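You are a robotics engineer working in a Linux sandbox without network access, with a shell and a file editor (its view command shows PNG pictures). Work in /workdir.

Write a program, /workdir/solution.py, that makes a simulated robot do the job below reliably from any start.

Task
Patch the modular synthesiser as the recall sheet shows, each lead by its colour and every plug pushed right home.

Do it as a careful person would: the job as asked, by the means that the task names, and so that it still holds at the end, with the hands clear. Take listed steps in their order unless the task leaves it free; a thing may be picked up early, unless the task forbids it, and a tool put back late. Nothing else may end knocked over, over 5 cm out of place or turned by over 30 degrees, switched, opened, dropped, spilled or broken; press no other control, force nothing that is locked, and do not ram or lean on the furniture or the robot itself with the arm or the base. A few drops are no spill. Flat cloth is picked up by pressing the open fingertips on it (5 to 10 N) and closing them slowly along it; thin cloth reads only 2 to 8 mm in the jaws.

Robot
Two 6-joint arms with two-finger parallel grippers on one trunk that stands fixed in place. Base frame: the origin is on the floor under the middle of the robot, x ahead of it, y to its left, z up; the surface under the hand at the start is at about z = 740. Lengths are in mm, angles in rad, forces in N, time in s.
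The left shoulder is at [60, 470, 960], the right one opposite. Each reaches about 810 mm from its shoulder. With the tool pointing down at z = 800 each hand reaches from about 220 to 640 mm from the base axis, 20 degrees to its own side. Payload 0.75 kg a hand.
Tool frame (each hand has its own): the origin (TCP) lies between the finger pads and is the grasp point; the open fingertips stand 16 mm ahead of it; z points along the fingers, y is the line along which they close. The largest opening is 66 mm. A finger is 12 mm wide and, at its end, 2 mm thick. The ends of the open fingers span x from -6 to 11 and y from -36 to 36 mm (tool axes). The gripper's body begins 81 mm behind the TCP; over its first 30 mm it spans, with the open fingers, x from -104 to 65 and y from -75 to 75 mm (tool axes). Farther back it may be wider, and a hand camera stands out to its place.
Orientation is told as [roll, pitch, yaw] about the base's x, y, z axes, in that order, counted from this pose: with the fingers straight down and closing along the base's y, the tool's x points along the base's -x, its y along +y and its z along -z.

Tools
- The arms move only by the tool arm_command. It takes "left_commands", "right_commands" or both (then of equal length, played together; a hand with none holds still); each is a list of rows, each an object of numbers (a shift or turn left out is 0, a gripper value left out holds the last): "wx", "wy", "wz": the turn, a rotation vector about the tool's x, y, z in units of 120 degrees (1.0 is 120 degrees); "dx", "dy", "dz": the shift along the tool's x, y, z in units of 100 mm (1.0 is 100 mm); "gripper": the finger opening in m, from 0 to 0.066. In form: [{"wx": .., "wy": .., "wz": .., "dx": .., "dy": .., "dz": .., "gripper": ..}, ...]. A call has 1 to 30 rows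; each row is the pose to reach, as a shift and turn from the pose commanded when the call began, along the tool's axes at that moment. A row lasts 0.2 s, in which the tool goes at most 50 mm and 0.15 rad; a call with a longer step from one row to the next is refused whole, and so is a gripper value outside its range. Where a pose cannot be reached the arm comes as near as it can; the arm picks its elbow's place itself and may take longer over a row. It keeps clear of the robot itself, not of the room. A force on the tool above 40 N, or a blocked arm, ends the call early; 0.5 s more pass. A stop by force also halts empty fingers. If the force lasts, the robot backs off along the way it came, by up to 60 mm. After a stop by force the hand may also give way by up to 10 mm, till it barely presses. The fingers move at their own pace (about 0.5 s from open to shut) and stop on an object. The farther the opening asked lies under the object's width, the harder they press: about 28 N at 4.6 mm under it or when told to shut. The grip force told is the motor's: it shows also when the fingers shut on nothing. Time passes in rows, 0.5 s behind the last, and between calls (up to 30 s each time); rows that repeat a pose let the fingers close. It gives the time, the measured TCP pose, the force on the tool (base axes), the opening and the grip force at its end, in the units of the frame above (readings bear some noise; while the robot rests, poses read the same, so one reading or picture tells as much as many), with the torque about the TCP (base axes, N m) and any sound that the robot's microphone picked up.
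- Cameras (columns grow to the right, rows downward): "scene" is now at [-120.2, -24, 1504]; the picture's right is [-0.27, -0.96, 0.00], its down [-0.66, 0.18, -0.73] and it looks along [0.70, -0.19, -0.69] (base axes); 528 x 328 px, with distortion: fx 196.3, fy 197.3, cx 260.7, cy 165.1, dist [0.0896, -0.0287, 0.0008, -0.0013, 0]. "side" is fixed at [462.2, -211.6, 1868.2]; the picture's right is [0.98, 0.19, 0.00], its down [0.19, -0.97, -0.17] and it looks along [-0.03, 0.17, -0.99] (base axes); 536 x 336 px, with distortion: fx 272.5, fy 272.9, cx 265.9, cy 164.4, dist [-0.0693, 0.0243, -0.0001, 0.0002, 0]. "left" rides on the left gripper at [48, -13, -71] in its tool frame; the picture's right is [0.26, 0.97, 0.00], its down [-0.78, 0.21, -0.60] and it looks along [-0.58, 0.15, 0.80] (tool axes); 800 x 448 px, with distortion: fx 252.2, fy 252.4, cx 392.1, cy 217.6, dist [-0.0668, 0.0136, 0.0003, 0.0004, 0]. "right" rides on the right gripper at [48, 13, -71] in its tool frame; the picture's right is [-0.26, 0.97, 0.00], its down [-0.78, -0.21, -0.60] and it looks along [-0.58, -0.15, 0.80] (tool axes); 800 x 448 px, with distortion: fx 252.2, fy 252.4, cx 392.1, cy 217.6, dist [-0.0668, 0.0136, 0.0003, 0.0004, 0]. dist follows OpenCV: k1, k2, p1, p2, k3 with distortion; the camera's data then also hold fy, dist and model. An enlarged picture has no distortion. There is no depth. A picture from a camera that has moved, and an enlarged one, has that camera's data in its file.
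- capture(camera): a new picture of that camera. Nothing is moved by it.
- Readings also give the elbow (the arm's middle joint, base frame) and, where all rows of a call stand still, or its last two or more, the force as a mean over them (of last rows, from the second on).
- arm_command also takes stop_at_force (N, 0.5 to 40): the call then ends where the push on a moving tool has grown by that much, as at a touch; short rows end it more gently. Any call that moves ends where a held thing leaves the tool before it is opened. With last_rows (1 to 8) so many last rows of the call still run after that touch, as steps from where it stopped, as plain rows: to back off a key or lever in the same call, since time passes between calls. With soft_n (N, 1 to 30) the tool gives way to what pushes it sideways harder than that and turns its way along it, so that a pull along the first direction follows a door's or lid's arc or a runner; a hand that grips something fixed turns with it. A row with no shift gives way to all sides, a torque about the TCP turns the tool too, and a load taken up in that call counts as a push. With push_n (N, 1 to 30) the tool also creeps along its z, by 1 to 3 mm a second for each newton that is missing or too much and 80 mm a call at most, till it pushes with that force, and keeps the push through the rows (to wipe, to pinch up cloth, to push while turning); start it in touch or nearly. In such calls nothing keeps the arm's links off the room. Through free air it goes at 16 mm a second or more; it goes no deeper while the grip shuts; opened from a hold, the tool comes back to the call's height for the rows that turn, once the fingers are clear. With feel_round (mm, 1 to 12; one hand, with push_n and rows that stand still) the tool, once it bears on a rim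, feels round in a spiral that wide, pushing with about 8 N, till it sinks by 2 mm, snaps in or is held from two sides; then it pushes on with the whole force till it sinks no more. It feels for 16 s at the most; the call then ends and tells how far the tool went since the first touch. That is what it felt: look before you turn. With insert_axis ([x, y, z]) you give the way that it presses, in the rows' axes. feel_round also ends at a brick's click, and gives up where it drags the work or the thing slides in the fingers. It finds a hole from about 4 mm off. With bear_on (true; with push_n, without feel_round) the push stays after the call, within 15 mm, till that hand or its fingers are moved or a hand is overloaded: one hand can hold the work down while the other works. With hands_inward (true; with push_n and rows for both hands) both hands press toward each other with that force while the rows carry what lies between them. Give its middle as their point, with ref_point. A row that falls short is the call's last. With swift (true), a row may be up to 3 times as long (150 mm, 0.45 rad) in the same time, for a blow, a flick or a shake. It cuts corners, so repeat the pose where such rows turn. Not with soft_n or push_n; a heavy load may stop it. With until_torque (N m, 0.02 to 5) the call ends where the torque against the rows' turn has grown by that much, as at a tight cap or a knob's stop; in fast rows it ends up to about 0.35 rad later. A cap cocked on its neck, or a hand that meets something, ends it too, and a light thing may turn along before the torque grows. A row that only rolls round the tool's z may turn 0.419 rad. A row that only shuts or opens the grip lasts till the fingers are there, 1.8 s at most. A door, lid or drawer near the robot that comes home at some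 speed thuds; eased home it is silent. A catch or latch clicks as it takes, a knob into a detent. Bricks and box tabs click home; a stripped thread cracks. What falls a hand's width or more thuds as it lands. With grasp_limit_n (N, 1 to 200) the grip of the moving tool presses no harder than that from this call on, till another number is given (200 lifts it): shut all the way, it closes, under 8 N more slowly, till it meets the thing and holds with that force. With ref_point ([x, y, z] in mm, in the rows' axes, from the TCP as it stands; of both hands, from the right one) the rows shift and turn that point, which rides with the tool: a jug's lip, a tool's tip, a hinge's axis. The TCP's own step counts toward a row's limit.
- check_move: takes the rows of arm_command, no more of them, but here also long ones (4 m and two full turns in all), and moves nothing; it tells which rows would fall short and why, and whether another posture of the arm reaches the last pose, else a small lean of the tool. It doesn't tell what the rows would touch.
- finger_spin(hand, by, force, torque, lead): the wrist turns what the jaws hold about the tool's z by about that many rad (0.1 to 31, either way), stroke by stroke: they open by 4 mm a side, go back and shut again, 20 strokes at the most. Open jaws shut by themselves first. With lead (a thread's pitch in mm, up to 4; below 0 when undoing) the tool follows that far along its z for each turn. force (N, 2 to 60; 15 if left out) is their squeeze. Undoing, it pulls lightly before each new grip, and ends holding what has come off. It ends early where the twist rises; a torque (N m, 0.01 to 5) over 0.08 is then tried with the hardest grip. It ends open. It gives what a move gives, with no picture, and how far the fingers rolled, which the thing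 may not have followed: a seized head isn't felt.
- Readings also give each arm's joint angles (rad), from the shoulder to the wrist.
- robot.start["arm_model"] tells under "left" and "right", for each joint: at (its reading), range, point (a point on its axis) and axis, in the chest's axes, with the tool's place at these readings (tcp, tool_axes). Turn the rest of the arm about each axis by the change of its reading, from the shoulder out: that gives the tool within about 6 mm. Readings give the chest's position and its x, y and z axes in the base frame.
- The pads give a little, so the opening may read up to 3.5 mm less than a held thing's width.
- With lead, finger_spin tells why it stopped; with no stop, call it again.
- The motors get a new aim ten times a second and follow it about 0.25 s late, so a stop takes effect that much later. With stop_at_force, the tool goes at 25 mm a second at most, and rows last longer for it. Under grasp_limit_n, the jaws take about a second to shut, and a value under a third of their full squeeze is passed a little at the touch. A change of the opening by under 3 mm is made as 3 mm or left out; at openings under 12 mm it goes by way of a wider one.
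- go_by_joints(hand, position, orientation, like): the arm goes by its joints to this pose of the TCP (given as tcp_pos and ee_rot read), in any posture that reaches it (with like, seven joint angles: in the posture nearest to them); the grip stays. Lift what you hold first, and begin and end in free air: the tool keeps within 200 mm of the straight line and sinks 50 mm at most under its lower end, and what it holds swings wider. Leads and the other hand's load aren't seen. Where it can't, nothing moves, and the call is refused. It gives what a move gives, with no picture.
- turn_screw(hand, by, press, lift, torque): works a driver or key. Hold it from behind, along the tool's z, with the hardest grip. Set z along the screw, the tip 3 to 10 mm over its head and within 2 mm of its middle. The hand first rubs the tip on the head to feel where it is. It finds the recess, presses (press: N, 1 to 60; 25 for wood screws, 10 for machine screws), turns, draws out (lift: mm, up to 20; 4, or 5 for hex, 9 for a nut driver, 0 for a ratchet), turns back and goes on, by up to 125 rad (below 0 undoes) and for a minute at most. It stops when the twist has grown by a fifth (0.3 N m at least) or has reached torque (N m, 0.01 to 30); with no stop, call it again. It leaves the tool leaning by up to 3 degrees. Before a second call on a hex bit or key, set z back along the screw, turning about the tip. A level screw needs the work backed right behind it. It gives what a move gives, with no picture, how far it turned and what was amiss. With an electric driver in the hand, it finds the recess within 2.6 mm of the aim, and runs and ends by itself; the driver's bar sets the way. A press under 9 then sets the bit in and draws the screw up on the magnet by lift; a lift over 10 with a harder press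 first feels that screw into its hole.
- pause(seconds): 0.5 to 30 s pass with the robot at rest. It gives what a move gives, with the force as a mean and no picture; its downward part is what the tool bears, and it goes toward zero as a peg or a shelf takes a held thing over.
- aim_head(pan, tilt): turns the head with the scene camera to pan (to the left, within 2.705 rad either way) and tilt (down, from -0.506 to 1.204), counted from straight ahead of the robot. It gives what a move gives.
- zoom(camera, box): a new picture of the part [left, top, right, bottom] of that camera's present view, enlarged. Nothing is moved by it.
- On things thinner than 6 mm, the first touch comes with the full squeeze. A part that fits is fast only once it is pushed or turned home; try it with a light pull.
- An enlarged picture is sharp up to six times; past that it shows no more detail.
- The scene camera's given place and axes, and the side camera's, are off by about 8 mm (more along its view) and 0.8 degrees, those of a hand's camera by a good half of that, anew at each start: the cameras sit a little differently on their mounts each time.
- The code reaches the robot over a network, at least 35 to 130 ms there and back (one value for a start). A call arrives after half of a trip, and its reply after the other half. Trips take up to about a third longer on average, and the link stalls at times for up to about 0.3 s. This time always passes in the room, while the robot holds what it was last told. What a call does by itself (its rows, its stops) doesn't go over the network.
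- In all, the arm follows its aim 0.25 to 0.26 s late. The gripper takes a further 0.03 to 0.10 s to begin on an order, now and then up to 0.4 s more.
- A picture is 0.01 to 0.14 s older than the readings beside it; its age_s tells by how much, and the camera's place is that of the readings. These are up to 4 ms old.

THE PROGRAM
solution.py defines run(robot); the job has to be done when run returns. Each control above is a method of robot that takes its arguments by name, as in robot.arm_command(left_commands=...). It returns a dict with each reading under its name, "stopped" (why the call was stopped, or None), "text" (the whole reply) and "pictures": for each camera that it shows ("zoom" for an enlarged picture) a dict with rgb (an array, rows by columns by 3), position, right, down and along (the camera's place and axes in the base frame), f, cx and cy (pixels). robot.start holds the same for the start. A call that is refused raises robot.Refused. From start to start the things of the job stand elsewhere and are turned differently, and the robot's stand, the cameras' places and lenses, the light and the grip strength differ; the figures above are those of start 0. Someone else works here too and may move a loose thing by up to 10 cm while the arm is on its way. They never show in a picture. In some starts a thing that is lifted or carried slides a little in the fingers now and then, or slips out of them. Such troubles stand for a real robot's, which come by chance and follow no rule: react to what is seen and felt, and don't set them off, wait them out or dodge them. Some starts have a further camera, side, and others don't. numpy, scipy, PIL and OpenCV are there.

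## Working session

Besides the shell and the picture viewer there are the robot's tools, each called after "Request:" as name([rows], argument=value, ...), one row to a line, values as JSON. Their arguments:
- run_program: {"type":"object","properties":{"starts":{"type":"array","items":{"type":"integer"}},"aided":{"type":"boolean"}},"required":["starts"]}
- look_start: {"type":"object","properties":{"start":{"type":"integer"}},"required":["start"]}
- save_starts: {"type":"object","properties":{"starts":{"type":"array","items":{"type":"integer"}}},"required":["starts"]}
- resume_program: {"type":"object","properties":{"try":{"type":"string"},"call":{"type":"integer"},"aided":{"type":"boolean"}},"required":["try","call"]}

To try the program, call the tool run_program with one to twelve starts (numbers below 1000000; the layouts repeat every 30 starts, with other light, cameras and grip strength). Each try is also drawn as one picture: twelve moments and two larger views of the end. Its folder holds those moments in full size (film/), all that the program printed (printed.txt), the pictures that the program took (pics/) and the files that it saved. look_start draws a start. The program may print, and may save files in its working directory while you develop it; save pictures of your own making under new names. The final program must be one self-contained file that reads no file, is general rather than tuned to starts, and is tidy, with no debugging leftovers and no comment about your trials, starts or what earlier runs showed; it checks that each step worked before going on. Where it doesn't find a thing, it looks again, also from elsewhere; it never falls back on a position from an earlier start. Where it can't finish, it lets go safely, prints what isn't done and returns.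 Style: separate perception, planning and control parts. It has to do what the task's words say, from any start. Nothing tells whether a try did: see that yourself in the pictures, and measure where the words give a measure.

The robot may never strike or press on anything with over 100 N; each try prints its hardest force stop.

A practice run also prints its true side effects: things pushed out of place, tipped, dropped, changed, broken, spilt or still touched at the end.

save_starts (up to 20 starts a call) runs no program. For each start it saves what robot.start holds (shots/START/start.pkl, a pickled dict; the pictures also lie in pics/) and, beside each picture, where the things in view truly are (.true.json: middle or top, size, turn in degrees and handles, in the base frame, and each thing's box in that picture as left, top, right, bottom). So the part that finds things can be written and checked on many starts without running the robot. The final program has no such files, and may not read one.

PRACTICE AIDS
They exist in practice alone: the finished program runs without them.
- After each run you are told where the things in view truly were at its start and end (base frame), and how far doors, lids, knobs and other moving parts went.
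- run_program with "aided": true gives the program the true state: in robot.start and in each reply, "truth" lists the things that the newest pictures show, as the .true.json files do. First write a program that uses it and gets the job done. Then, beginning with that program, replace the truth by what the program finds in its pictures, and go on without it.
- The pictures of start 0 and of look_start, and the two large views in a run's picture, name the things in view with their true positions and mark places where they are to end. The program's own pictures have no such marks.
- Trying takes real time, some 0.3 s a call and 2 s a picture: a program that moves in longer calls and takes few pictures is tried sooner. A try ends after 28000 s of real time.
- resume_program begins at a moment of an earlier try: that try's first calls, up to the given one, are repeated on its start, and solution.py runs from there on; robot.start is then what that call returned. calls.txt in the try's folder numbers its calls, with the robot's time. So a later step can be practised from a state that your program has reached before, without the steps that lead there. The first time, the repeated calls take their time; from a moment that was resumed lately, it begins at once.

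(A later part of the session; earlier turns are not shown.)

```bash
cd /workdir; cat src/f_sheet.py src/k_room.py
```

```text
# --------------------------------------------------------------------------------------------------
# Perception: the recall sheet
# --------------------------------------------------------------------------------------------------
# The sheet draws the panel at full size, and its frame lies like the panel's: x up the sheet, y to the left.

SHEET_LEAN, SHEET_HALF_SIZE = deg(60), (165.0, 215.0)


def expected_sheet(panel):
    return panel @ pose(turn_y(-SHEET_LEAN), [330.0, 0.0, 82.0])


def find_dots(view, frame):
    """Round patches of ink, as points on the x-y plane of a frame."""
    xs, ys = np.arange(-240.0, 240.0), np.arange(-420.0, 420.0)
    logs = np.log(view.flatten(view.rgb, frame, xs, ys) + 4.0).astype(np.float32)
    paper = cv2.morphologyEx(cv2.GaussianBlur(logs, (0, 0), 1.5), cv2.MORPH_CLOSE, np.ones((41, 41), np.uint8))
    inked = ((paper - logs).max(axis=2) > 0.25).astype(np.uint8)
    inked = cv2.morphologyEx(inked, cv2.MORPH_OPEN, cv2.getStructuringElement(cv2.MORPH_ELLIPSE, (11, 11)))
    _, _, boxes, middles = cv2.connectedComponentsWithStats(inked)
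    sides = boxes[:, 2:4]
    round_ones = (sides.max(axis=1) < 34) & (sides.max(axis=1) < 1.6 * sides.min(axis=1))
    return middles[round_ones, ::-1] + [xs[0], ys[0]]


def dot_colour(view, sheet, jack):
    """The colour of a jack's dot against the paper round it; None for the grey of an unused jack."""
    spot = sheet @ pose(place=JACKS[jack])
    ink, paper = (view.flatten(view.rgb, spot, steps, steps).reshape(-1, 3)
                  for steps in (np.arange(-3.5, 4.0, 1.0), np.arange(-22.0, 23.0, 2.0)))
    ink = (np.median(ink, axis=0) + 4.0) / (np.percentile(paper, 75, axis=0) + 4.0)
    hue, saturation = hue_and_saturation(np.log(ink))
    if saturation < 0.28:
        return "white" if ink.mean() > 0.87 else None
    return min(HUES, key=lambda colour: abs(wrap(hue - deg(HUES[colour][0]))))


def read_sheet(view, panel):
    """The sheet's frame and each lead's two jacks, or None if the picture leaves any doubt."""
    sheet = expected_sheet(panel)
    dots = find_dots(view, sheet)
    pairs = name_rings(dots)
    if pairs is None:
        return None
    pixels = view.project(apply(sheet, np.c_[dots[pairs[:, 0]], np.zeros(len(pairs))]))
    camera, error = fit_camera(view, JACKS[pairs[:, 1]], pixels, inverse(sheet) @ view.camera)
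    sheet = view.camera @ inverse(camera)
    if error > 1.5 * view.scale_at(sheet[:3, 3]) or not view.shows(apply(sheet, JACKS), 6.0).all():
        return None
    patch = {}
    for jack in range(len(JACKS)):
        colour = dot_colour(view, sheet, jack)
        if colour != "white" and jack not in pairs[:, 1]:
            return None
        patch.setdefault(colour, []).append(jack)
    patch.pop(None, None)
    return (sheet, patch) if all(len(jacks) == 2 for jacks in patch.values()) else None


# --------------------------------------------------------------------------------------------------
# Planning: what the arms must keep clear of (a body is a set of balls: x, y, z, radius)
# --------------------------------------------------------------------------------------------------

FINGER_BALLS = np.array([(3.0, 1.0, 12.5, 3.0), (4.5, 2.5, 3.0, 4.0), (7.0, 5.0, -9.0, 6.0), (11.0, 8.0, -24.0, 9.0),
                         (16.0, 12.0, -42.0, 12.0), (16.0, 14.0, -62.0, 14.0)])
BODY_BALLS = np.array([(x, y, -96.0, 16.0) for x in (-12.0, 12.0) for y in (-60.0, -30.0, 0.0, 30.0, 60.0)]
                      + [(-82.0, y, -120.0, 28.0) for y in (-8.0, 8.0)]
                      + [(-45.0, 0.0, -122.0, 20.0), (0.0, 0.0, -130.0, 36.0), (0.0, 0.0, -170.0, 36.0)])
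FINGER_END, FINGERS = 8, 24  # so many of a hand's first balls make up the ends of its fingers, and the whole fingers
NO_BALLS = np.zeros((0, 4))
FAR = 5000.0
CABLE_GIVE = 10.0  # a cable may be brushed so far aside


@functools.lru_cache(maxsize=None)
def hand_balls(sign, gap):
    """The gripper in its tool frame, fingertips first."""
    fingers = [ball * [x, y, 1, 1] + [0, y * gap / 2, 0, 0] for ball in FINGER_BALLS for x in (-1, 1) for y in (-1, 1)]
    return np.vstack([fingers, BODY_BALLS, [(52.0, 13.0 * sign, -88.0, 18.0)]])


def moved_balls(matrix, balls):
    return np.c_[apply(matrix, balls[:, :3]), balls[:, 3]]


def rod(start, end, radius, count):
    return np.c_[np.linspace(start, end, count), np.full(count, radius)]


def plug_balls(plug, first=3.0, last=PLUG_LENGTH):
    along = np.arange(first, last, 7.0)
    return np.c_[plug.at(along), np.interp(along, *PROFILE.T)]


def cable_balls(first, second):
    """Roughly how the cable arches between two plugs."""
    share = np.linspace(0.0, 1.0, 24)[:, None]
    blends = np.c_[(1 - share) ** 3, 3 * share * (1 - share) ** 2, 3 * share ** 2 * (1 - share), share ** 3]
    for reach in np.arange(40.0, 240.0, 20.0):
        curve = blends @ np.r_[first.at(PLUG_LENGTH + np.array([0, reach])), second.at(PLUG_LENGTH + np.array([reach, 0]))]
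        if distance(curve[1:], curve[:-1]).sum() > CABLE_LENGTH - 15.0:
            break
    return np.c_[curve, np.full(len(curve), 3.0)]


def dangling_balls(held):
    """How a lead's cable and other plug hang from a held plug."""
    out, lengths = heading(math.atan2(held.axis[1], held.axis[0])), np.linspace(0.0, CABLE_LENGTH + PLUG_LENGTH, 30)
    slopes = 4 * np.arctan(math.tan(angle_between(held.axis, -UP) / 4) * np.exp(-(lengths[1:] - lengths[1] / 2) / CABLE_BEND))
    curve = held.at(PLUG_LENGTH) + np.cumsum(np.outer(np.sin(slopes), out) - np.outer(np.cos(slopes), UP), axis=0) * lengths[1]
    return np.c_[curve, np.full(len(curve), 3.0)]


def hanging_plug(held):
    return Plug(dangling_balls(held)[-1, :3], UP)


def arm_balls(model, joints, gap, load=NO_BALLS):
    """An arm from its fingertips to its elbow, with what it holds (given in the tool frame)."""
    elbow, wrist, tool = model.chain(joints + model.offsets)
    hand = moved_balls(tool, np.vstack([hand_balls(model.sign, round(gap)), load]))
    return moved_balls(model.base, np.vstack([hand, rod(wrist, elbow, 38.0, 7)]))


def apart(balls, others):
    """The least gap between two bodies."""
    return (cdist(balls[:, :3], others[:, :3]) - balls[:, 3:] - others[:, 3]).min() if len(others) else np.inf


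class Block:
    def __init__(self, low, high, frame=np.eye(4)):
        self.middle, self.half = np.add(low, high) / 2, np.subtract(high, low) / 2
        self.into = inverse(frame)

    def gap(self, balls):
        beyond = np.abs(apply(self.into, balls[:, :3]) - self.middle) - self.half
        return (np.linalg.norm(np.maximum(beyond, 0), axis=1) + np.minimum(beyond.max(axis=1), 0) - balls[:, 3]).min()


class Room:
    """The furniture, and what is known so far of the things on the desk."""

    def __init__(self):
        self.panel = self.sheet = None
        self.seated, self.plugs, self.cables = {}, NO_BALLS, NO_BALLS
        self.blocks = {"stand": Block((-FAR, -FAR, 0), (200, FAR, 835)),
                       "wall": Block((-FAR, -FAR, 0), (FAR, -690, FAR)),
                       "partition": Block((900, -FAR, 0), (FAR, FAR, FAR)),
                       "synthesiser": Block((0, -400, 0), (FAR, 400, 830)),
                       "sheet": Block((540, -400, 0), (FAR, 400, 1000))}

    def set_panel(self, panel):
        self.panel = panel
        self.blocks["synthesiser"] = Block((-70, -181, -FAR), (108, 181, 0), panel)
        self.blocks["knobs"] = Block((72, -155, -FAR), (98, 155, 22), panel)

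    def set_sheet(self, sheet):
        """The sheet's face, and the prop behind it."""
        height, width = SHEET_HALF_SIZE
        self.sheet = sheet
        self.blocks["sheet"] = Block((-height, -width, -200.0), (height, width, 2.0), sheet)

    def jack(self, number):
        return apply(self.panel, JACKS[number])

    def plug_in(self, jack):
        return Plug(self.jack(jack) - PIN_LENGTH * UP, UP)

    def seated_balls(self, jacks):
        """The plugs in these jacks, with the stiff start of their cables."""
        return np.vstack([NO_BALLS] + [plug_balls(self.plug_in(jack), 36.0, 100.0) for jack in jacks])

    def jacks_of(self, colour):
        return [jack for jack in self.seated if self.seated[jack] == colour]

    def set_seated(self, jack, colour):
        """Notes which lead sits in a jack; None for an empty one."""
        self.seated = {number: lead for number, lead in {**self.seated, jack: colour}.items() if lead}
        self.plugs = self.seated_balls(self.seated)
        self.cables = np.vstack([NO_BALLS] + [cable_balls(*map(self.plug_in, self.jacks_of(lead)))
                                              for lead in COLOURS if len(self.jacks_of(lead)) == 2])

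    def clearance(self, balls, skip=()):
        gaps = [block.gap(balls) for name, block in self.blocks.items() if name not in skip]
        if "desk" not in skip:
            gaps.append((balls[:, 2] - balls[:, 3]).min() - TABLE_Z)
        if "plugs" not in skip:
            gaps += [apart(balls, self.plugs), max(apart(balls, self.cables), -5.0) + CABLE_GIVE]
        return min(gaps)


def find_route(start, goal, clearance, valid, wanted=30.0, tries=160):
    """Postures from start to goal (joint vectors of one or both arms) that keep clear, or None."""
    def spread(corners):
        legs = [np.linspace(a, b, int(np.abs(b - a).max() / 0.05) + 2)[1:] for a, b in zip(corners, corners[1:])]
        return np.vstack(legs)

    def rate(vias):
        path = spread([start, *vias, goal])
        gaps = np.array([clearance(joints) for joints in path])
        due = np.minimum(np.minimum(ends[0] + 150 * distance(path, start), ends[1] + 150 * distance(path, goal)), wanted)
        lack = np.maximum(due - gaps, 0.0)
        return distance(path[1:], path[:-1]).sum() + np.sum((lack / 15.0) ** 2), lack.max(), gaps.min(), path

    ends, rng = (clearance(start), clearance(goal)), np.random.default_rng(0)
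    vias = np.linspace(start, goal, 4)[1:3]
    best = rate(vias)
    for _ in range(tries):
        if best[1] < 0.3 * wanted:
            break
        shifts = rng.normal(size=(1, len(start))) * rng.choice([0.08, 0.2, 0.45]) * (rng.random(len(start)) < 0.5)
        other = vias + shifts * [[[1], [0]], [[0], [1]], [[1], [1]]][rng.integers(3)]
        if all(map(valid, other)) and (rating := rate(other))[0] < best[0]:
            vias, best = other, rating
    return best[3] if best[2] >= min(4.0, min(ends) - 2.0) else None
```

```bash
cd /workdir; cat src/l_plan.py src/m_rig.py
```

```text
# --------------------------------------------------------------------------------------------------
# Planning: where to look from
# --------------------------------------------------------------------------------------------------

SIGHT = unit([-0.17, 0.0, 1.0])  # the middle of what the fingers leave free of a hand camera's view, in tool axes


def bearing(model, point):
    """The azimuth of a point from the arm's shoulder."""
    return math.atan2(point[1] - model.shoulder[1], point[0] - model.shoulder[0])


def in_sight(model, tool, points):
    """Which points the hand's camera shows, clear of the fingers."""
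    rays = apply(inverse(tool), points) - model.mount[:3, 3]
    pixels = HAND_VIEW.project(points, tool @ model.mount)
    return (rays[..., 0] > -0.46 * rays[..., 2]) & np.all((pixels > 12) & (pixels < HAND_VIEW.size - 12), axis=-1)


def outlooks(model, target, azimuths, tilts, rolls, reaches):
    """Postures that look at the target, by the tool's azimuth, tilt and roll (degrees) and the camera's distance."""
    for azimuth, tilt, roll, reach in itertools.product(azimuths, tilts, rolls, reaches):
        axes = tool_axes(*deg([azimuth, tilt, roll]))
        joints = model.posture(pose(axes, target - axes @ (SIGHT * reach + model.mount[:3, 3])), 0.15)
        if joints is not None:
            yield joints


def diverse(postures, count, start):
    """Some of the postures that differ much from each other, in an order that is short to travel."""
    postures = np.array(postures)
    weights, chosen, tour = np.array([3.0, 2.0, 2.0, 1.0, 1.5, 0.7]), [], [start]
    for _ in range(min(count, len(postures))):
        known = np.array(chosen or [postures.mean(axis=0)])
        chosen.append(postures[np.argmax(cdist(postures * weights, known * weights).min(axis=1))])
    while chosen:
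        tour.append(chosen.pop(int(np.argmin(np.abs(np.array(chosen) - tour[-1]).max(axis=1)))))
    return tour[1:]


# --------------------------------------------------------------------------------------------------
# Planning: grips, and the way into a jack
# --------------------------------------------------------------------------------------------------

def gripped(along, slant, depth=5.0):
    """A plug in the tool frame: held so far from its tip, and pointing so many degrees off the fingers."""
    axis = -np.array([math.sin(deg(slant)), 0.0, math.cos(deg(slant))])
    return Plug(depth * UP - along * axis, axis)


PIN_SPOT, BARREL_SPOT = 14.0, 49.0
PUSH_GRIP = gripped(BARREL_SPOT, 51.0)  # slanted, so that the hand stays above the panel while the plug is upright
OVER_JACK = 95.0


def tools_round(held, plug, step=10):
    """The tool poses, all round a plug's axis, that bring a plug in the tool frame onto it."""
    outer, inner = basis(plug.axis), basis(held.axis).T
    for spin in range(0, 360, step):
        axes = outer @ turn_z(deg(spin)) @ inner
        yield pose(axes, plug.tip - axes @ held.tip)


def realigned(tool, held, plug):
    """The pose nearest to this one that brings a plug in the tool frame onto another."""
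    axes = turn_onto(tool[:3, :3] @ held.axis, plug.axis) @ tool[:3, :3]
    return pose(axes, plug.tip - axes @ held.tip)


def backed(tool, length):
    return shifted(tool, -length * tool[:3, 2])


def strain(model, joints):
    """How awkward a posture is: about 0 with room to all sides, 1 or more near a limit."""
    return (3.0 * max(0.45 - model.margin(joints), 0.0)) ** 2 + 0.06 * (joints[3] ** 2 + (joints[3] + joints[5]) ** 2)


def entries(model, room, jack, held=PUSH_GRIP):
    """The tool poses from which this arm can seat a plug in a jack, each with its strain and its body."""
    for tool in tools_round(held, room.plug_in(jack), 4):
        postures = [model.posture(stop) for stop in (tool, shifted(tool, (PIN_LENGTH + OVER_JACK) * UP),
                                                     shifted(tool, 50.0 * UP), backed(tool, 50.0))]
        if all(joints is not None for joints in postures) and np.abs(np.diff(postures[:3], axis=0)).max() < 1.0:
            balls = arm_balls(model, postures[0], 24.0)
            if room.clearance(balls[FINGER_END:], ("plugs",)) > 2.0:
                yield tool, max(strain(model, joints) for joints in postures), balls


def crowding(gap):
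    return (np.maximum(14.0 - gap, 0.0) / 7.0) ** 2


def brushing(gap):
    return (np.clip(20.0 - gap, 0.0, 40.0) / 25.0) ** 2


def slack(first, second):
    """How much cable is to spare between two plugs, once it has room to bend."""
    return CABLE_LENGTH - 60.0 - distance(first.at(PLUG_LENGTH + 30.0), second.at(PLUG_LENGTH + 30.0))


def carries(model, held, plug, step=15):
    """The postures that bring a plug in the tool frame onto another, each with its tool pose."""
    for tool in tools_round(held, plug, step):
        if (joints := model.posture(tool, 0.12)) is not None:
            yield joints, tool


def cheapest(options, further_cost, limit=400):
    """The best of some (cost, ...) tuples, given a further cost that takes longer to work out."""
    best, least = None, np.inf
    for option in sorted(options, key=lambda option: option[0])[:limit]:
        if option[0] >= least:
            break
        if (cost := option[0] + further_cost(*option[1:])) < least:
            best, least = option[1:], cost
    note(f"chose at {least:.2f}")
    return best


def squeeze(gap, least, wanted):
    """The cost of a gap: nothing if it is as wide as wanted, and too much under the least."""
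    return np.inf if gap < least else 2.0 * (max(wanted - gap, 0.0) / (wanted - least)) ** 2


def grip_slant(held):
    return np.degrees(math.atan2(-held.axis[0], -held.axis[2]))


def by_pin(held):
    return grip_spot(held) < PIN_LENGTH


def fit_to_push(held):
    """Whether a plug sits in the fingers well enough to be pushed home."""
    return abs(grip_slant(held) - 50.0) < 9.0 and 43.0 < grip_spot(held) < 58.0 and -6.0 < held.at(grip_spot(held))[2] < 12.0


def next_probe(misses, view_line):
    """Where a hole is likeliest, from its seen place, after the pin has met the rim at some offsets."""
    steps = np.arange(-6.0, 6.1, 0.25)
    grid = np.stack(np.meshgrid(steps, steps, indexing="ij"), axis=-1)
    belief = np.exp(-0.5 * ((grid @ view_line / 1.8) ** 2 + (grid @ [-view_line[1], view_line[0]] / 0.9) ** 2))
    for miss in misses:
        belief *= 0.03 + ramp(distance(grid, miss), 0.8, 2.2)
    return np.r_[grid.reshape(-1, 2)[np.argmax(ndimage.gaussian_filter(belief, 3.0))], 0.0]


# --------------------------------------------------------------------------------------------------
# Planning: the order of the leads, and which arm seats which plug
# --------------------------------------------------------------------------------------------------

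class Planner:
    """Weighs every order by how awkward the arms' postures are, and how near they pass what is already seated."""

    PASSING = (0.0, 0.25, 0.6)  # by the number of plugs seated by the arm that picks the lead up

    def __init__(self, models, room, patch):
        self.patch, self.ways, self.failures = patch, {}, collections.Counter()
        jacks = list(itertools.chain(*patch.values()))
        plugs = {jack: room.seated_balls([jack]) for jack in jacks}
        cables = {colour: cable_balls(*map(room.plug_in, pair)) for colour, pair in patch.items()}
        for model, jack in itertools.product(models, jacks):
            if ways := list(entries(model, room, jack)):
                costs = {name: cost(np.array([apart(body, balls) for _, _, body in ways]))
                         for things, cost in ((plugs, crowding), (cables, brushing)) for name, balls in things.items()}
                self.ways[model.side, jack] = np.array([way[1] for way in ways]), costs

    def entry_cost(self, side, jack, seated):
        if (side, jack) not in self.ways:
            return 1000.0
        strains, costs = self.ways[side, jack]
        cables = sum(costs[colour] for colour, pair in self.patch.items() if seated.issuperset(pair))
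        plugs = np.max([0 * strains] + [costs[other] for other in seated], axis=0)
        return (strains + plugs + cables).min() + 0.5 * self.failures[side, jack]

    def lead_plan(self, colour, seated, picker):
        """The cost and the steps (side, jack) that finish one lead."""
        plans = []
        for jacks in itertools.permutations(set(self.patch[colour]) - seated):
            for sides in itertools.product(SIDES, repeat=len(jacks)):
                cost = sum(self.entry_cost(side, jack, seated | set(jacks[:number]))
                           for number, (side, jack) in enumerate(zip(sides, jacks)))
                plans.append((cost + self.PASSING[sides.count(picker)], list(zip(sides, jacks))))
        return min(plans)

    def next_lead(self, seated, pickers, delays):
        """The lead to go on with; pickers tells the open leads' sides, delays the cost of taking one of them now."""
        def cost_from(colour, seated, rest):
            return self.lead_plan(colour, seated, pickers[colour])[0] + least(seated.union(self.patch[colour]), rest - {colour})

        @functools.lru_cache(maxsize=None)
        def least(seated, rest):
            return min((cost_from(colour, seated, rest) for colour in rest), default=0.0)

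        return min(pickers, key=lambda colour: cost_from(colour, frozenset(seated), frozenset(pickers)) + delays[colour])


# --------------------------------------------------------------------------------------------------
# Control: the hands
# --------------------------------------------------------------------------------------------------

ROW_TIME, ROW_SHIFT, ROW_TURN, ROW_JOINT, MOST_ROWS = 0.2, 44.0, 0.135, 0.2, 30
FRICTION_BAND = np.array([4.5, 12.5, 7.0, 4.0, 3.0, 4.0]) / 1000  # how far a joint trails its aim, either way


class Setback(Exception):
    """A step did not work; the job goes on from what is seen next."""


@contextlib.contextmanager
def attempt():
    """Runs a step that may fail without ending the job."""
    try:
        yield
    except Setback as setback:
        print("setback:", setback)


class Hand:
    """The latest readings of one arm, and the joint angles that its motors aim at."""

    def __init__(self, side, start):
        self.side = side
        self.model = ArmModel(side, start)
        self.take(start)
        self.aim = self.joints - self.sag(self.joints)
        self.trail = np.zeros(6)
        self.held = None
        self.tint = np.ones(3, np.float32)

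    def take(self, reply):
        self.joints = np.delete(np.array(reply[f"{self.side}_joint angles"], float), 2)
        self.read = pose(Rotation.from_euler("xyz", reply[f"{self.side}_ee_rot"]).as_matrix() @ FINGERS_DOWN,
                         reply[f"{self.side}_tcp_pos"])
        self.gap = reply[f"{self.side}_finger_gap"]
        self.force = np.array(reply.get(f"{self.side}_mean force") or reply[f"{self.side}_contact_force"], float)

    @property
    def pose(self):
        return self.read @ inverse(self.model.read_pose(self.joints)) @ self.model.true_pose(self.joints)

    def plug(self, joints=None):
        """Where the held plug is, now or in another posture."""
        return self.held.moved(self.pose if joints is None else self.model.true_pose(joints))

    def sag(self, joints):
        """How far the arm's weight takes its joints from their aim."""
        elbow, wrist, tool = self.model.chain(joints)
        out = [(point - self.model.shoulder) @ heading(self.model.sign * joints[0]) for point in (elbow, wrist, tool[:3, 3])]
        return np.array([0.0, 2e-5 * (out[1] + out[2]), 1.3e-5 * (out[1] + out[2] - 2 * out[0]), 0.0, 0.003, 0.0])

    def aims_along(self, path, offset=None):
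        """The aims that draw the joints along a path against their weight and friction."""
        aims, trail, last = [], self.trail, self.joints
        for joints in path:
            trail = np.clip(trail - 20.0 * np.sign(joints - last) * np.maximum(np.abs(joints - last) - 0.0006, 0.0),
                            -FRICTION_BAND, FRICTION_BAND)
            aims.append(joints - trail - (self.sag(joints) if offset is None else offset))
            last = joints
        return aims

    def aim_at(self, aim):
        self.trail = np.clip(self.trail - (aim - self.aim), -FRICTION_BAND, FRICTION_BAND)
        self.aim = aim

    def row(self, aim, gap=None):
        step = inverse(self.model.read_pose(self.aim)) @ self.model.read_pose(aim)
        values = np.r_[turn_vector(step[:3, :3]) / deg(120), step[:3, 3] / 100]
        row = dict(zip(("wx", "wy", "wz", "dx", "dy", "dz"), map(float, values)))
        return row if gap is None else dict(row, gripper=gap / 1000)

    def line_to(self, target):
        """The postures along a straight line from here to a true pose."""
        path = self.model.line(self.joints, self.model.true_pose(self.joints) @ inverse(self.pose) @ target)
        if path is None:
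            raise Setback(f"the {self.side} hand can't reach {target[:3, 3].round()}")
        return path

    def balls(self, joints=None, gap=None):
        return arm_balls(self.model, self.joints if joints is None else joints, self.gap if gap is None else gap,
                         NO_BALLS if self.held is None else plug_balls(self.held))


class Rig:
    """Motions of the two hands, and their cameras."""

    def __init__(self, robot):
        self.robot = robot
        self.hands = {side: Hand(side, robot.start) for side in SIDES}
        self.reply = robot.start

    def call(self, name, **arguments):
        try:
            reply = getattr(self.robot, name)(**arguments)
        except self.robot.Refused as refusal:
            raise Setback(f"{name} was refused: {refusal}") from refusal
        if "left_tcp_pos" in reply:
            self.reply = reply
            for hand in self.hands.values():
                hand.take(reply)
        return reply

    def pause(self, seconds):
        self.call("pause", seconds=seconds)

    def look(self, hand, points=None, margin=8.0):
        """A picture from the hand's camera, enlarged round some points if they are given."""
        if points is None:
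            reply = self.call("capture", camera=hand.side)
        else:
            reply = self.call("zoom", camera=hand.side, box=zoom_box(hand.pose @ hand.model.mount, points, margin))
        view = View(next(iter(reply["pictures"].values())))
        view.rgb /= hand.tint
        view.joints = hand.joints
        view.camera = hand.model.true_camera(view.told, view.joints)
        hand.read = view.told @ inverse(hand.model.told_mount)
        return view

    def play(self, aims, gap=None, **options):
        """Runs each hand's list of aims as the rows of one call; tells whether they ran to their end."""
        rows = {f"{hand.side}_commands": [hand.row(aim, gap) for aim in path] for hand, path in aims.items()}
        reply = self.call("arm_command", **rows, **options)
        cut_short = reply["stopped"] or "out of reach" in reply["text"]
        for hand, path in aims.items():
            for aim in path:
                hand.aim_at(aim)
            if cut_short:
                hand.aim, hand.trail = hand.joints - hand.sag(hand.joints), np.zeros(6)
        return not cut_short

    def grip(self, hand, gap, rows=2, **options):
        self.play({hand: [hand.aim] * rows}, gap, **options)

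    def follow(self, paths, speed=200.0, gap=None, easing=3):
        """Moves the hands together along lists of postures; tells whether they got to the end."""
        for hand in paths:
            if np.any(np.abs(hand.joints - hand.sag(hand.joints) - hand.aim) > 3 * FRICTION_BAND):
                hand.aim = hand.joints - hand.sag(hand.joints) - hand.trail
        aims = {hand: np.array([hand.aim] + hand.aims_along(path)) for hand, path in paths.items()}
        return all(self.play(call, gap) for call in timetable(aims, speed, easing))

    def ease(self, hand, target, speed=60.0):
        """A short straight move, reckoned from where the hand has come to rest under its present aim."""
        aims = np.array([hand.aim] + hand.aims_along(hand.line_to(target), hand.joints - hand.aim - hand.trail))
        return all(self.play(call) for call in timetable({hand: aims}, speed, 2))


def timetable(aims, speed, easing):
    """Cuts equally long paths of aims into calls of rows; each call speeds up and slows down over so many rows."""
    def rows_needed(hand, path):
        poses = [hand.model.read_pose(joints) for joints in path]
        shifts, turns = np.array([gap_between(a, b) for a, b in zip(poses, poses[1:])]).T
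        return np.max([shifts / min(speed * ROW_TIME, ROW_SHIFT), turns / ROW_TURN,
                       np.abs(np.diff(path, axis=0)).max(axis=1) / ROW_JOINT], axis=0)

    marks = np.r_[0.0, np.cumsum(np.max([rows_needed(*item) for item in aims.items()], axis=0) + 1e-6)]
    calls = math.ceil(marks[-1] / (MOST_ROWS - easing))
    for first, last in itertools.pairwise(np.linspace(0.0, marks[-1], calls + 1)):
        places = np.linspace(first, last, math.ceil(last - first) + 1)[1:]
        places = np.r_[np.full(easing - 1, first), places, np.full(easing, last)]
        yield {hand: list(np.array([np.convolve(np.interp(places, marks, joint), np.ones(easing) / easing, "valid")
                                    for joint in path.T]).T) for hand, path in aims.items()}
```

```bash
cd /workdir; cat src/n_job.py src/p_job.py dev/dbg.py dev/ex17.py dev/load.py dev/sh.py
```

```text
# --------------------------------------------------------------------------------------------------
# The job: moving about and taking stock
# --------------------------------------------------------------------------------------------------

class Workplace:
    """The rig in its room: free moves that keep clear of everything, and the first look round."""

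    def __init__(self, robot):
        self.rig, self.room = Rig(robot), Room()
        self.hands = list(self.rig.hands.values())

    def other(self, hand):
        return self.hands[1 - self.hands.index(hand)]

    def clearance(self, postures, skip=()):
        """The least gap with some hands in these postures, and the rest where they are."""
        bodies = {hand: hand.balls(postures.get(hand)) for hand in self.hands}
        return min(apart(*bodies.values()), *(self.room.clearance(bodies[hand], skip) for hand in postures))

    def travel(self, goals, speed=220.0, also=None, gap=None, easing=3):
        """Takes the hands through free air to these postures; also(postures) is a further gap to keep."""
        def split(joints):
            return dict(zip(goals, joints.reshape(-1, 6)))

        path = find_route(np.concatenate([hand.joints for hand in goals]), np.concatenate(list(goals.values())),
                          lambda joints: min(self.clearance(split(joints)), also(split(joints)) if also else np.inf),
                          lambda joints: all(hand.model.margin(part) > 0.08 for hand, part in split(joints).items()))
        if path is None:
            raise Setback("no clear way was found")
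        if not self.rig.follow(dict(zip(goals, np.split(path, len(goals), axis=1))), speed, gap, easing):
            raise Setback(f"a free move was cut short ({self.rig.reply['stopped']})")

    def rest_posture(self, hand):
        place = np.array([330.0, -hand.model.sign * 430.0, 1060.0])
        return hand.model.posture(pose(tool_axes(bearing(hand.model, place), 0.2, 0.0), place))

    def rest(self, *hands):
        goals = {hand: self.rest_posture(hand) for hand in hands}
        if any(np.abs(joints - hand.joints).max() > 0.05 for hand, joints in goals.items()):
            self.travel(goals, gap=66.0)

    def go_look(self, hand, points, azimuths=range(-90, 91, 30), tilts=(0, 15), rolls=range(-90, 91, 15),
                reaches=(330, 380)):
        """Goes where the hand's camera shows most of the points."""
        def merit(joints):
            shown = in_sight(hand.model, hand.model.true_pose(joints), points).mean()
            return 10 * shown + min(self.clearance({hand: joints}), 50.0) / 10 - 0.3 * distance(joints, hand.joints)

        postures = [joints for joints in outlooks(hand.model, points.mean(axis=0), azimuths, tilts, rolls, reaches)
                    if self.clearance({hand: joints}) > 20.0]
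        if not postures:
            raise Setback(f"the {hand.side} hand can't look at {points.mean(axis=0).round()}")
        self.travel({hand: max(postures, key=merit)})

    def find_panel(self):
        """The panel's rough frame, from the first picture that shows enough of its jacks."""
        for x, y in ((400, -20), (330, -120), (470, 80), (470, -120), (330, 80), (560, -20), (400, 220), (400, -260)):
            hand = self.rig.hands["left" if y > 0 else "right"]
            with attempt():
                self.rest(self.other(hand))
                self.go_look(hand, JACKS + [x, y, PANEL_Z])
                view = self.rig.look(hand)
                if (sighting := sight_panel(view)) and len(sighting.jacks) >= 11:
                    frame = view.camera @ inverse(sighting.camera_on_panel)
                    return pose(turn_z(math.atan2(frame[1, 0], frame[0, 0])), [*frame[:2, 3], PANEL_Z])
        raise Setback("the synthesiser was not found")

    def calibrate_arms(self):
        """Looks at the panel from differing postures, to learn how both arms truly stand and where the panel is."""
        self.room.set_panel(self.find_panel())
        jacks, sightings = apply(self.room.panel, JACKS), {side: [] for side in SIDES}
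        for hand in self.hands[::-1]:
            self.rest(self.other(hand))
            azimuths = hand.model.sign * np.arange(5, 96, 15)
            postures = [joints for joints in outlooks(hand.model, jacks.mean(axis=0), azimuths, (0, 15, 30, 45),
                                                      range(-135, 136, 15), (200, 250, 310))
                        if in_sight(hand.model, hand.model.true_pose(joints), jacks).sum() >= 14
                        and self.clearance({hand: joints}) > 50.0]
            for joints in diverse(postures, 6, hand.joints) + postures[::len(postures) // 6 + 1]:
                with attempt():
                    self.travel({hand: joints})
                    self.rig.pause(0.5)
                    sightings[hand.side] += filter(None, [sight_panel(self.rig.look(hand))])
                if len(sightings[hand.side]) == 6:
                    break
        arms = {hand.side: hand.model for hand in self.hands}
        for _ in range(2):
            if min(map(len, sightings.values())) < 4:
                raise Setback("the panel was seen too seldom to calibrate the arms")
            panel, misfits = calibrate(arms, sightings)
            fitting = iter(misfits < 3.0)
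            sightings = {side: [sighting for sighting in sightings[side] if next(fitting)] for side in arms}
        note("panel", panel[:3, 3], np.degrees(np.arctan2(panel[1, 0], panel[0, 0])), misfits.max())
        self.room.set_panel(panel)
        for hand in self.hands:
            hand.tint = grey_tint(sightings[hand.side])

    def read_patch(self):
        """Each lead's two jacks, from the recall sheet."""
        corners = np.array([(x, y, 0.0) for x in (-70.0, 70.0) for y in (-230.0, 230.0)])
        for hand, across in itertools.product(self.hands, (0.0, 110.0, -110.0)):
            with attempt():
                self.rest(self.other(hand))
                self.go_look(hand, apply(expected_sheet(self.room.panel), corners + [0.0, across, 0.0]),
                             hand.model.sign * np.array([0, 10, 20]), (45, 55, 65), range(-30, 31, 15), (380, 440))
                for points in (apply(expected_sheet(self.room.panel), corners * 1.25 + [0.0, across, 0.0]), None):
                    if reading := read_sheet(self.rig.look(hand, points), self.room.panel):
                        self.room.set_sheet(reading[0])
                        return reading[1]
        raise Setback("the recall sheet could not be read")

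    def survey(self, side, colours):
        """The plugs of these colours that lie on one side of the desk, and how the leads cover each other."""
        hand, found, covers = self.rig.hands[side], {colour: [] for colour in colours}, collections.Counter()
        middle, half = (480.0, -hand.model.sign * 300.0), (290.0, 380.0)
        for x in (400.0, 590.0):
            points = np.array([(x + dx, -hand.model.sign * y, TABLE_Z) for dx in (-110, 0, 110) for y in (80, 330, 580)])
            self.go_look(hand, points, reaches=(380, 430))
            view = self.rig.look(hand, points)
            view.blank(self.room.sheet, *SHEET_HALF_SIZE)
            for colour, plugs in found.items():
                for plug in lying_plugs(view, colour, middle, half):
                    if (self.room.clearance(plug_balls(plug), ("desk", "stand")) > -8.0
                            and all(distance(plug.at(45.0), other.at(45.0)) > 12.0 for other in plugs)):
                        plugs.append(plug)
            view.blank(self.room.panel, 110.0, 180.0)
            covers |= covered_area(view, [colour for colour in colours if found[colour]], middle, half)
        return {colour: plugs for colour, plugs in found.items() if plugs}, covers


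# --------------------------------------------------------------------------------------------------
# The job: lead by lead
# --------------------------------------------------------------------------------------------------

PIN_GRIPS = [gripped(PIN_SPOT, slant, 7.0) for slant in (-70, -90, -110)]
BARREL_GRIPS = [PUSH_GRIP]


class Patcher(Handler):
    def __init__(self, robot):
        super().__init__(robot)
        self.patch, self.planner = {}, None
        self.lying, self.covers, self.setbacks = {}, {}, collections.Counter()

    def prepare(self):
        self.calibrate_arms()
        self.patch = self.read_patch()
        self.planner = Planner([hand.model for hand in self.hands], self.room, self.patch)
        self.rest(*self.hands)

    def open_leads(self):
        return [colour for colour in self.patch if len(self.room.jacks_of(colour)) < 2]

    def take_stock(self, side):
        self.lying[side], self.covers[side] = self.survey(side, self.open_leads())
        note("lying", side, {colour: [plug.at(45.0)[:2].round() for plug in plugs] for colour, plugs in self.lying[side].items()}, self.covers[side])

    def choose_lead(self):
        for side in SIDES:
            if side not in self.lying:
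                self.take_stock(side)
        pickers = {colour: side for side in SIDES for colour in self.lying[side] if colour in self.open_leads()}
        if not pickers:
            raise Setback("no further lead was found")
        delays = {colour: 0.4 * self.setbacks[colour] + sum(
            3.0 * ramp(self.covers[side][colour, other] - self.covers[side][other, colour], 3.0, 10.0) for other in pickers)
            for colour, side in pickers.items()}
        colour = self.planner.next_lead(self.room.seated, pickers, delays)
        return colour, self.rig.hands[pickers[colour]]

    def advance(self, colour, picker):
        """The next step with a lead, from how it is held and seated now."""
        holders = [hand for hand in self.hands if hand.held is not None]
        seated = next(map(self.room.plug_in, self.room.jacks_of(colour)), None)
        steps = [(self.rig.hands[side], jack) for side, jack in self.planner.lead_plan(colour, set(self.room.seated), picker.side)[1]]
        pushers = {hand for hand, _ in steps}
        ready = [(hand, jack) for hand, jack in steps if hand in holders and fit_to_push(hand.held)]
        note("plan", colour, [(hand.side, jack) for hand, jack in steps])
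        if not holders:
            self.rest(self.other(picker))
            plugs = self.lying.pop(picker.side)[colour]
            self.pick(picker, colour, plugs, BARREL_SPOT if pushers == {picker} else PIN_SPOT)
            self.check_grip(picker, colour)
            self.lift(picker)
        elif ready and (seated or len(holders) == 2):
            self.insert(ready[0][0], colour, ready[0][1], seated)
        elif len(holders) == 2:
            raise Setback("neither plug is fit to be pushed")
        else:
            holder, taker = holders[0], self.other(holders[0])
            if not seated and taker in pushers and (fit_to_push if holder in pushers else by_pin)(holder.held):
                self.hang(holder)
                self.check_grip(holder, colour)
                self.take(taker, colour, hanging_plug(holder.plug()), PUSH_GRIP, 45.0)
            else:
                self.hand_over(holder, colour, [PUSH_GRIP] if by_pin(holder.held) else PIN_GRIPS, seated)
                self.rest(holder)

    def patch_lead(self, colour, picker):
        while colour in self.open_leads():
            self.advance(colour, picker)
        self.rest(*self.hands)

    def work(self):
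        self.prepare()
        while self.open_leads():
            self.patch_lead(*self.choose_lead())


def run(robot):
    Patcher(robot).work()


import pickle, sys, traceback
np.set_printoptions(precision=1,suppress=True,linewidth=200)
LOG=[]; JOB=[None]; DEPTH=[0]
def now(): return JOB[0].rig.reply['t'] if JOB[0] else 0
def note(*a): print('  '*DEPTH[0]+' '.join(map(str,a)))
def _wrap(cls,name):
    f=getattr(cls,name)
    def g(self,*a,**k):
        JOB[0]=self; d=[x.side if isinstance(x,Hand) else x for x in a if isinstance(x,(Hand,str,int))]
        note(f'>{name}',*d,f't={now():.0f} c={NC[0]}'); DEPTH[0]+=1
        try: return f(self,*a,**k)
        finally: DEPTH[0]-=1
    setattr(cls,name,g)
for _n in 'prepare take_stock pick lift hang take hand_over insert patch_lead unplug reseat inspect recover'.split():
    if hasattr(Patcher,_n): _wrap(Patcher,_n)
NC=[0]; _call=Rig.call
def _c(self,name,**k):
    NC[0]+=1; r=_call(self,name,**k)
    for l in r['text'].split('\n'):
        if 'heard' in l and 'snap' not in l: note('HEARD',l)
    if r.get('stopped'): note('STOPPED',r['stopped'])
    return r
Rig.call=_c
_look=Rig.look
def _l(self,hand,*a,**k):
    v=_look(self,hand,*a,**k); v.n=len(LOG); fr=sys._getframe(1)
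    LOG.append(dict(tag=fr.f_code.co_name,up=fr.f_back.f_code.co_name,t=now(),side=hand.side,tint=hand.tint,view={a:b for a,b in v.__dict__.items() if a!='rgb'},tool=hand.pose,truth=self.reply.get('truth'))); return v
Rig.look=_l
_find=find_plug
def find_plug(view,colour,guess,doubt):
    p,s=_find(view,colour,guess,doubt); LOG[view.n].update(colour=colour,guess=(guess.tip,guess.axis),doubt=doubt,plug=(p.tip,p.axis),share=s)
    if LOG[view.n]['tag']!='check_grip': note(f'fit#{view.n} {s:.2f}',p.at(45.)-guess.at(45.),f'{np.degrees(angle_between(p.axis,guess.axis)):.1f}')
    return p,s
def stash(w): pickle.dump(dict(P=w.room.panel,S=w.room.sheet,patch=w.patch,err={h.side:h.model.errors for h in w.hands},tint={h.side:h.tint for h in w.hands}),open('cal.pkl','wb'))
def snapshot(w,tag):
    for cam in ('side','scene'):
        try: v=View(next(iter(w.rig.robot.capture(camera=cam)['pictures'].values())))
        except Exception: continue
        p=np.r_[w.room.panel[:2,3],900.]; c=v.project(p); half=v.size*min(300*v.scale_at(p)/v.size[1],1)/2*1.5; half=np.minimum(half,v.size/2); c=np.clip(c,half,v.size-half)
        z=View(next(iter(w.rig.robot.zoom(camera=cam,box=[int(a) for a in np.r_[c-half,c+half]])['pictures'].values()))); NC[0]+=2
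        LOG.append(dict(tag='snap',what=tag,t=now(),cam=cam,view={a:b for a,b in z.__dict__.items() if a!='rgb'},tint=1.0))
def run(robot):
    w=Patcher(robot)
    try: w.work(); print('END',now())
    except Exception as e:
        print('FAILED',now(),repr(e),[f'{f.name}:{f.lineno}' for f in traceback.extract_tb(e.__traceback__) if f.name!='g'][-6:])
    finally:
        if w.room.sheet is not None: stash(w); snapshot(w,'end')
        pickle.dump(LOG,open('log.pkl','wb')); print('\n'*12+f'seated {len(w.room.seated)} t {now()}')
def run(robot):
    w=Patcher(robot); rig=w.rig; L,R=w.hands
    try:
        w.prepare(); stash(w); w.take_stock('left'); col='red'
        w.pick(L,col,w.lying['left'][col],PIN_SPOT); w.lift(L); w.hang(L); w.take(R,col,hanging_plug(L.plug()),PUSH_GRIP,45.0); print('READY',NC[0])
        own=w.press
        def builtin(soft):
            def press(hand,home,offset):
                for n in (6,12,18,24,30):
                    ax=[float(a) for a in hand.read[:3,:3].T@(hand.read[:3,:3]@hand.pose[:3,:3].T@-UP)]
                    rig.play({hand:[hand.aim]*10},push_n=n,insert_axis=ax,**({'soft_n':soft} if soft else {})); hand.aim=hand.joints-offset; hand.trail=np.zeros(6)
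                    sn='snap' in rig.reply['text']; note('push',n,hand.pose[:3,3]-home[:3,3],hand.force,sn,rig.reply['text'].split('\n')[0][:100])
                    if sn: return True
                return False
            return press
        def pull(hand,*a):
            T=hand.pose; rig.follow({hand:hand.line_to(shifted(T,70*UP))},30.); note('pulled',hand.pose[:3,3]-T[:3,3],hand.gap); w.check_grip(hand,col)
        w.let_go=pull
        for k,jack in enumerate((9,7,10,9,7,10,6)):
            w.press=[own,builtin(None),builtin(2)][(k+k//3)%3]; note('METHOD',(k+k//3)%3)
            with attempt(): w.insert(R,col,jack)
            w.room.set_seated(jack,None)
            if R.held is None: break
    except Exception as e: print('FAILED',now(),repr(e),[f'{f.name}:{f.lineno}' for f in traceback.extract_tb(e.__traceback__) if f.name!='g'][-6:])
    finally: pickle.dump(LOG,open('log.pkl','wb')); print((' '*200+'\n')*12)
note=lambda *a:None
import glob, pickle, sys, time, json
for _f in sorted(glob.glob('/workdir/src/*.py')): exec(compile(open(_f).read(),_f,'exec'))
np.set_printoptions(precision=2,suppress=True,linewidth=200)
def start(i): return pickle.load(open(f'/workdir/shots/{i}/start.pkl','rb'))
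def rundir(n):
    a=str(n).split('.'); return sorted(glob.glob(f'/workdir/runs/{int(a[0]):03d}_start{a[1] if len(a)>1 else "*"}'))[0]
def pic(f):
    d=json.load(open(f[:-4]+'.json')); d['rgb']=cv2.imread(f)[...,::-1]; return View(d)
def pics(n,pat='*'): return sorted(glob.glob(rundir(n)+f'/pics/{pat}.png'),key=lambda f:int(f.split('/')[-1].split('_')[0]))
def save(name,im): cv2.imwrite('/workdir/tmp/'+name,np.clip(im,0,255).astype(np.uint8)[...,::-1] if im.ndim==3 else np.clip(im,0,255).astype(np.uint8))
def logged(n):
    L=pickle.load(open(rundir(n)+'/log.pkl','rb')); fs=pics(n); J=[json.load(open(f[:-4]+'.json')) for f in fs]; k=0
    for l in L:
        for j in range(k,len(J)):
            if distance(J[j]['position'],l['view']['told'][:3,3])<0.2 and abs(J[j]['f']-l['view']['focal'][0])<0.2: l['file']=fs[j]; k=j+1; break
    return L
def asview(l):
    v=View.__new__(View); v.__dict__.update(l['view']); v.rgb=np.ascontiguousarray(cv2.imread(l['file'])[...,::-1].astype(np.float32)/l['tint'],np.float32); return v
def drawplug(v,plug,im=None,col=(0,255,0)):
    im=np.clip(v.rgb*1.3,0,255).astype(np.uint8).copy() if im is None else im
    for u in v.project(plug_outline(plug,v.eye)[0]):
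        if np.all(np.abs(u)<5000): cv2.circle(im,(int(round(u[0]*8)),int(round(u[1]*8))),10,col,-1,cv2.LINE_AA,3)
    return im
def unwarp(v,plug,res=8):
    c=plug.at(40.); side=unit(np.cross(plug.axis,c-v.eye)); F=pose(np.c_[side,plug.axis,np.cross(side,plug.axis)],plug.tip)
    return v.flatten(v.rgb,F,np.arange(-10,10,1/res),np.arange(-5,85,1/res))
import sys; exec(open('/workdir/dev/load.py').read())
sys.path.insert(0,'/workdir'); from dev.mont import mont
ims=[]
for a in sys.argv[3:]:
    r,ns=a.split(':'); L=logged(r)
    for n in ns.split(','):
        l=L[int(n)]; v=asview(l); im=np.clip(np.sqrt(v.rgb/255)*270,0,255).astype(np.uint8).copy()
        if 'plug' in l: drawplug(v,Plug(*l['plug']),im,(255,0,255))
        cv2.putText(im,f"{r}#{n} {l['tag']} {l.get('share',0):.2f}",(5,28),0,0.9,(255,255,0),2); ims.append(im[...,::-1].copy())
mont(ims,'/workdir/tmp/m.png',int(sys.argv[1]),int(sys.argv[2]))
```

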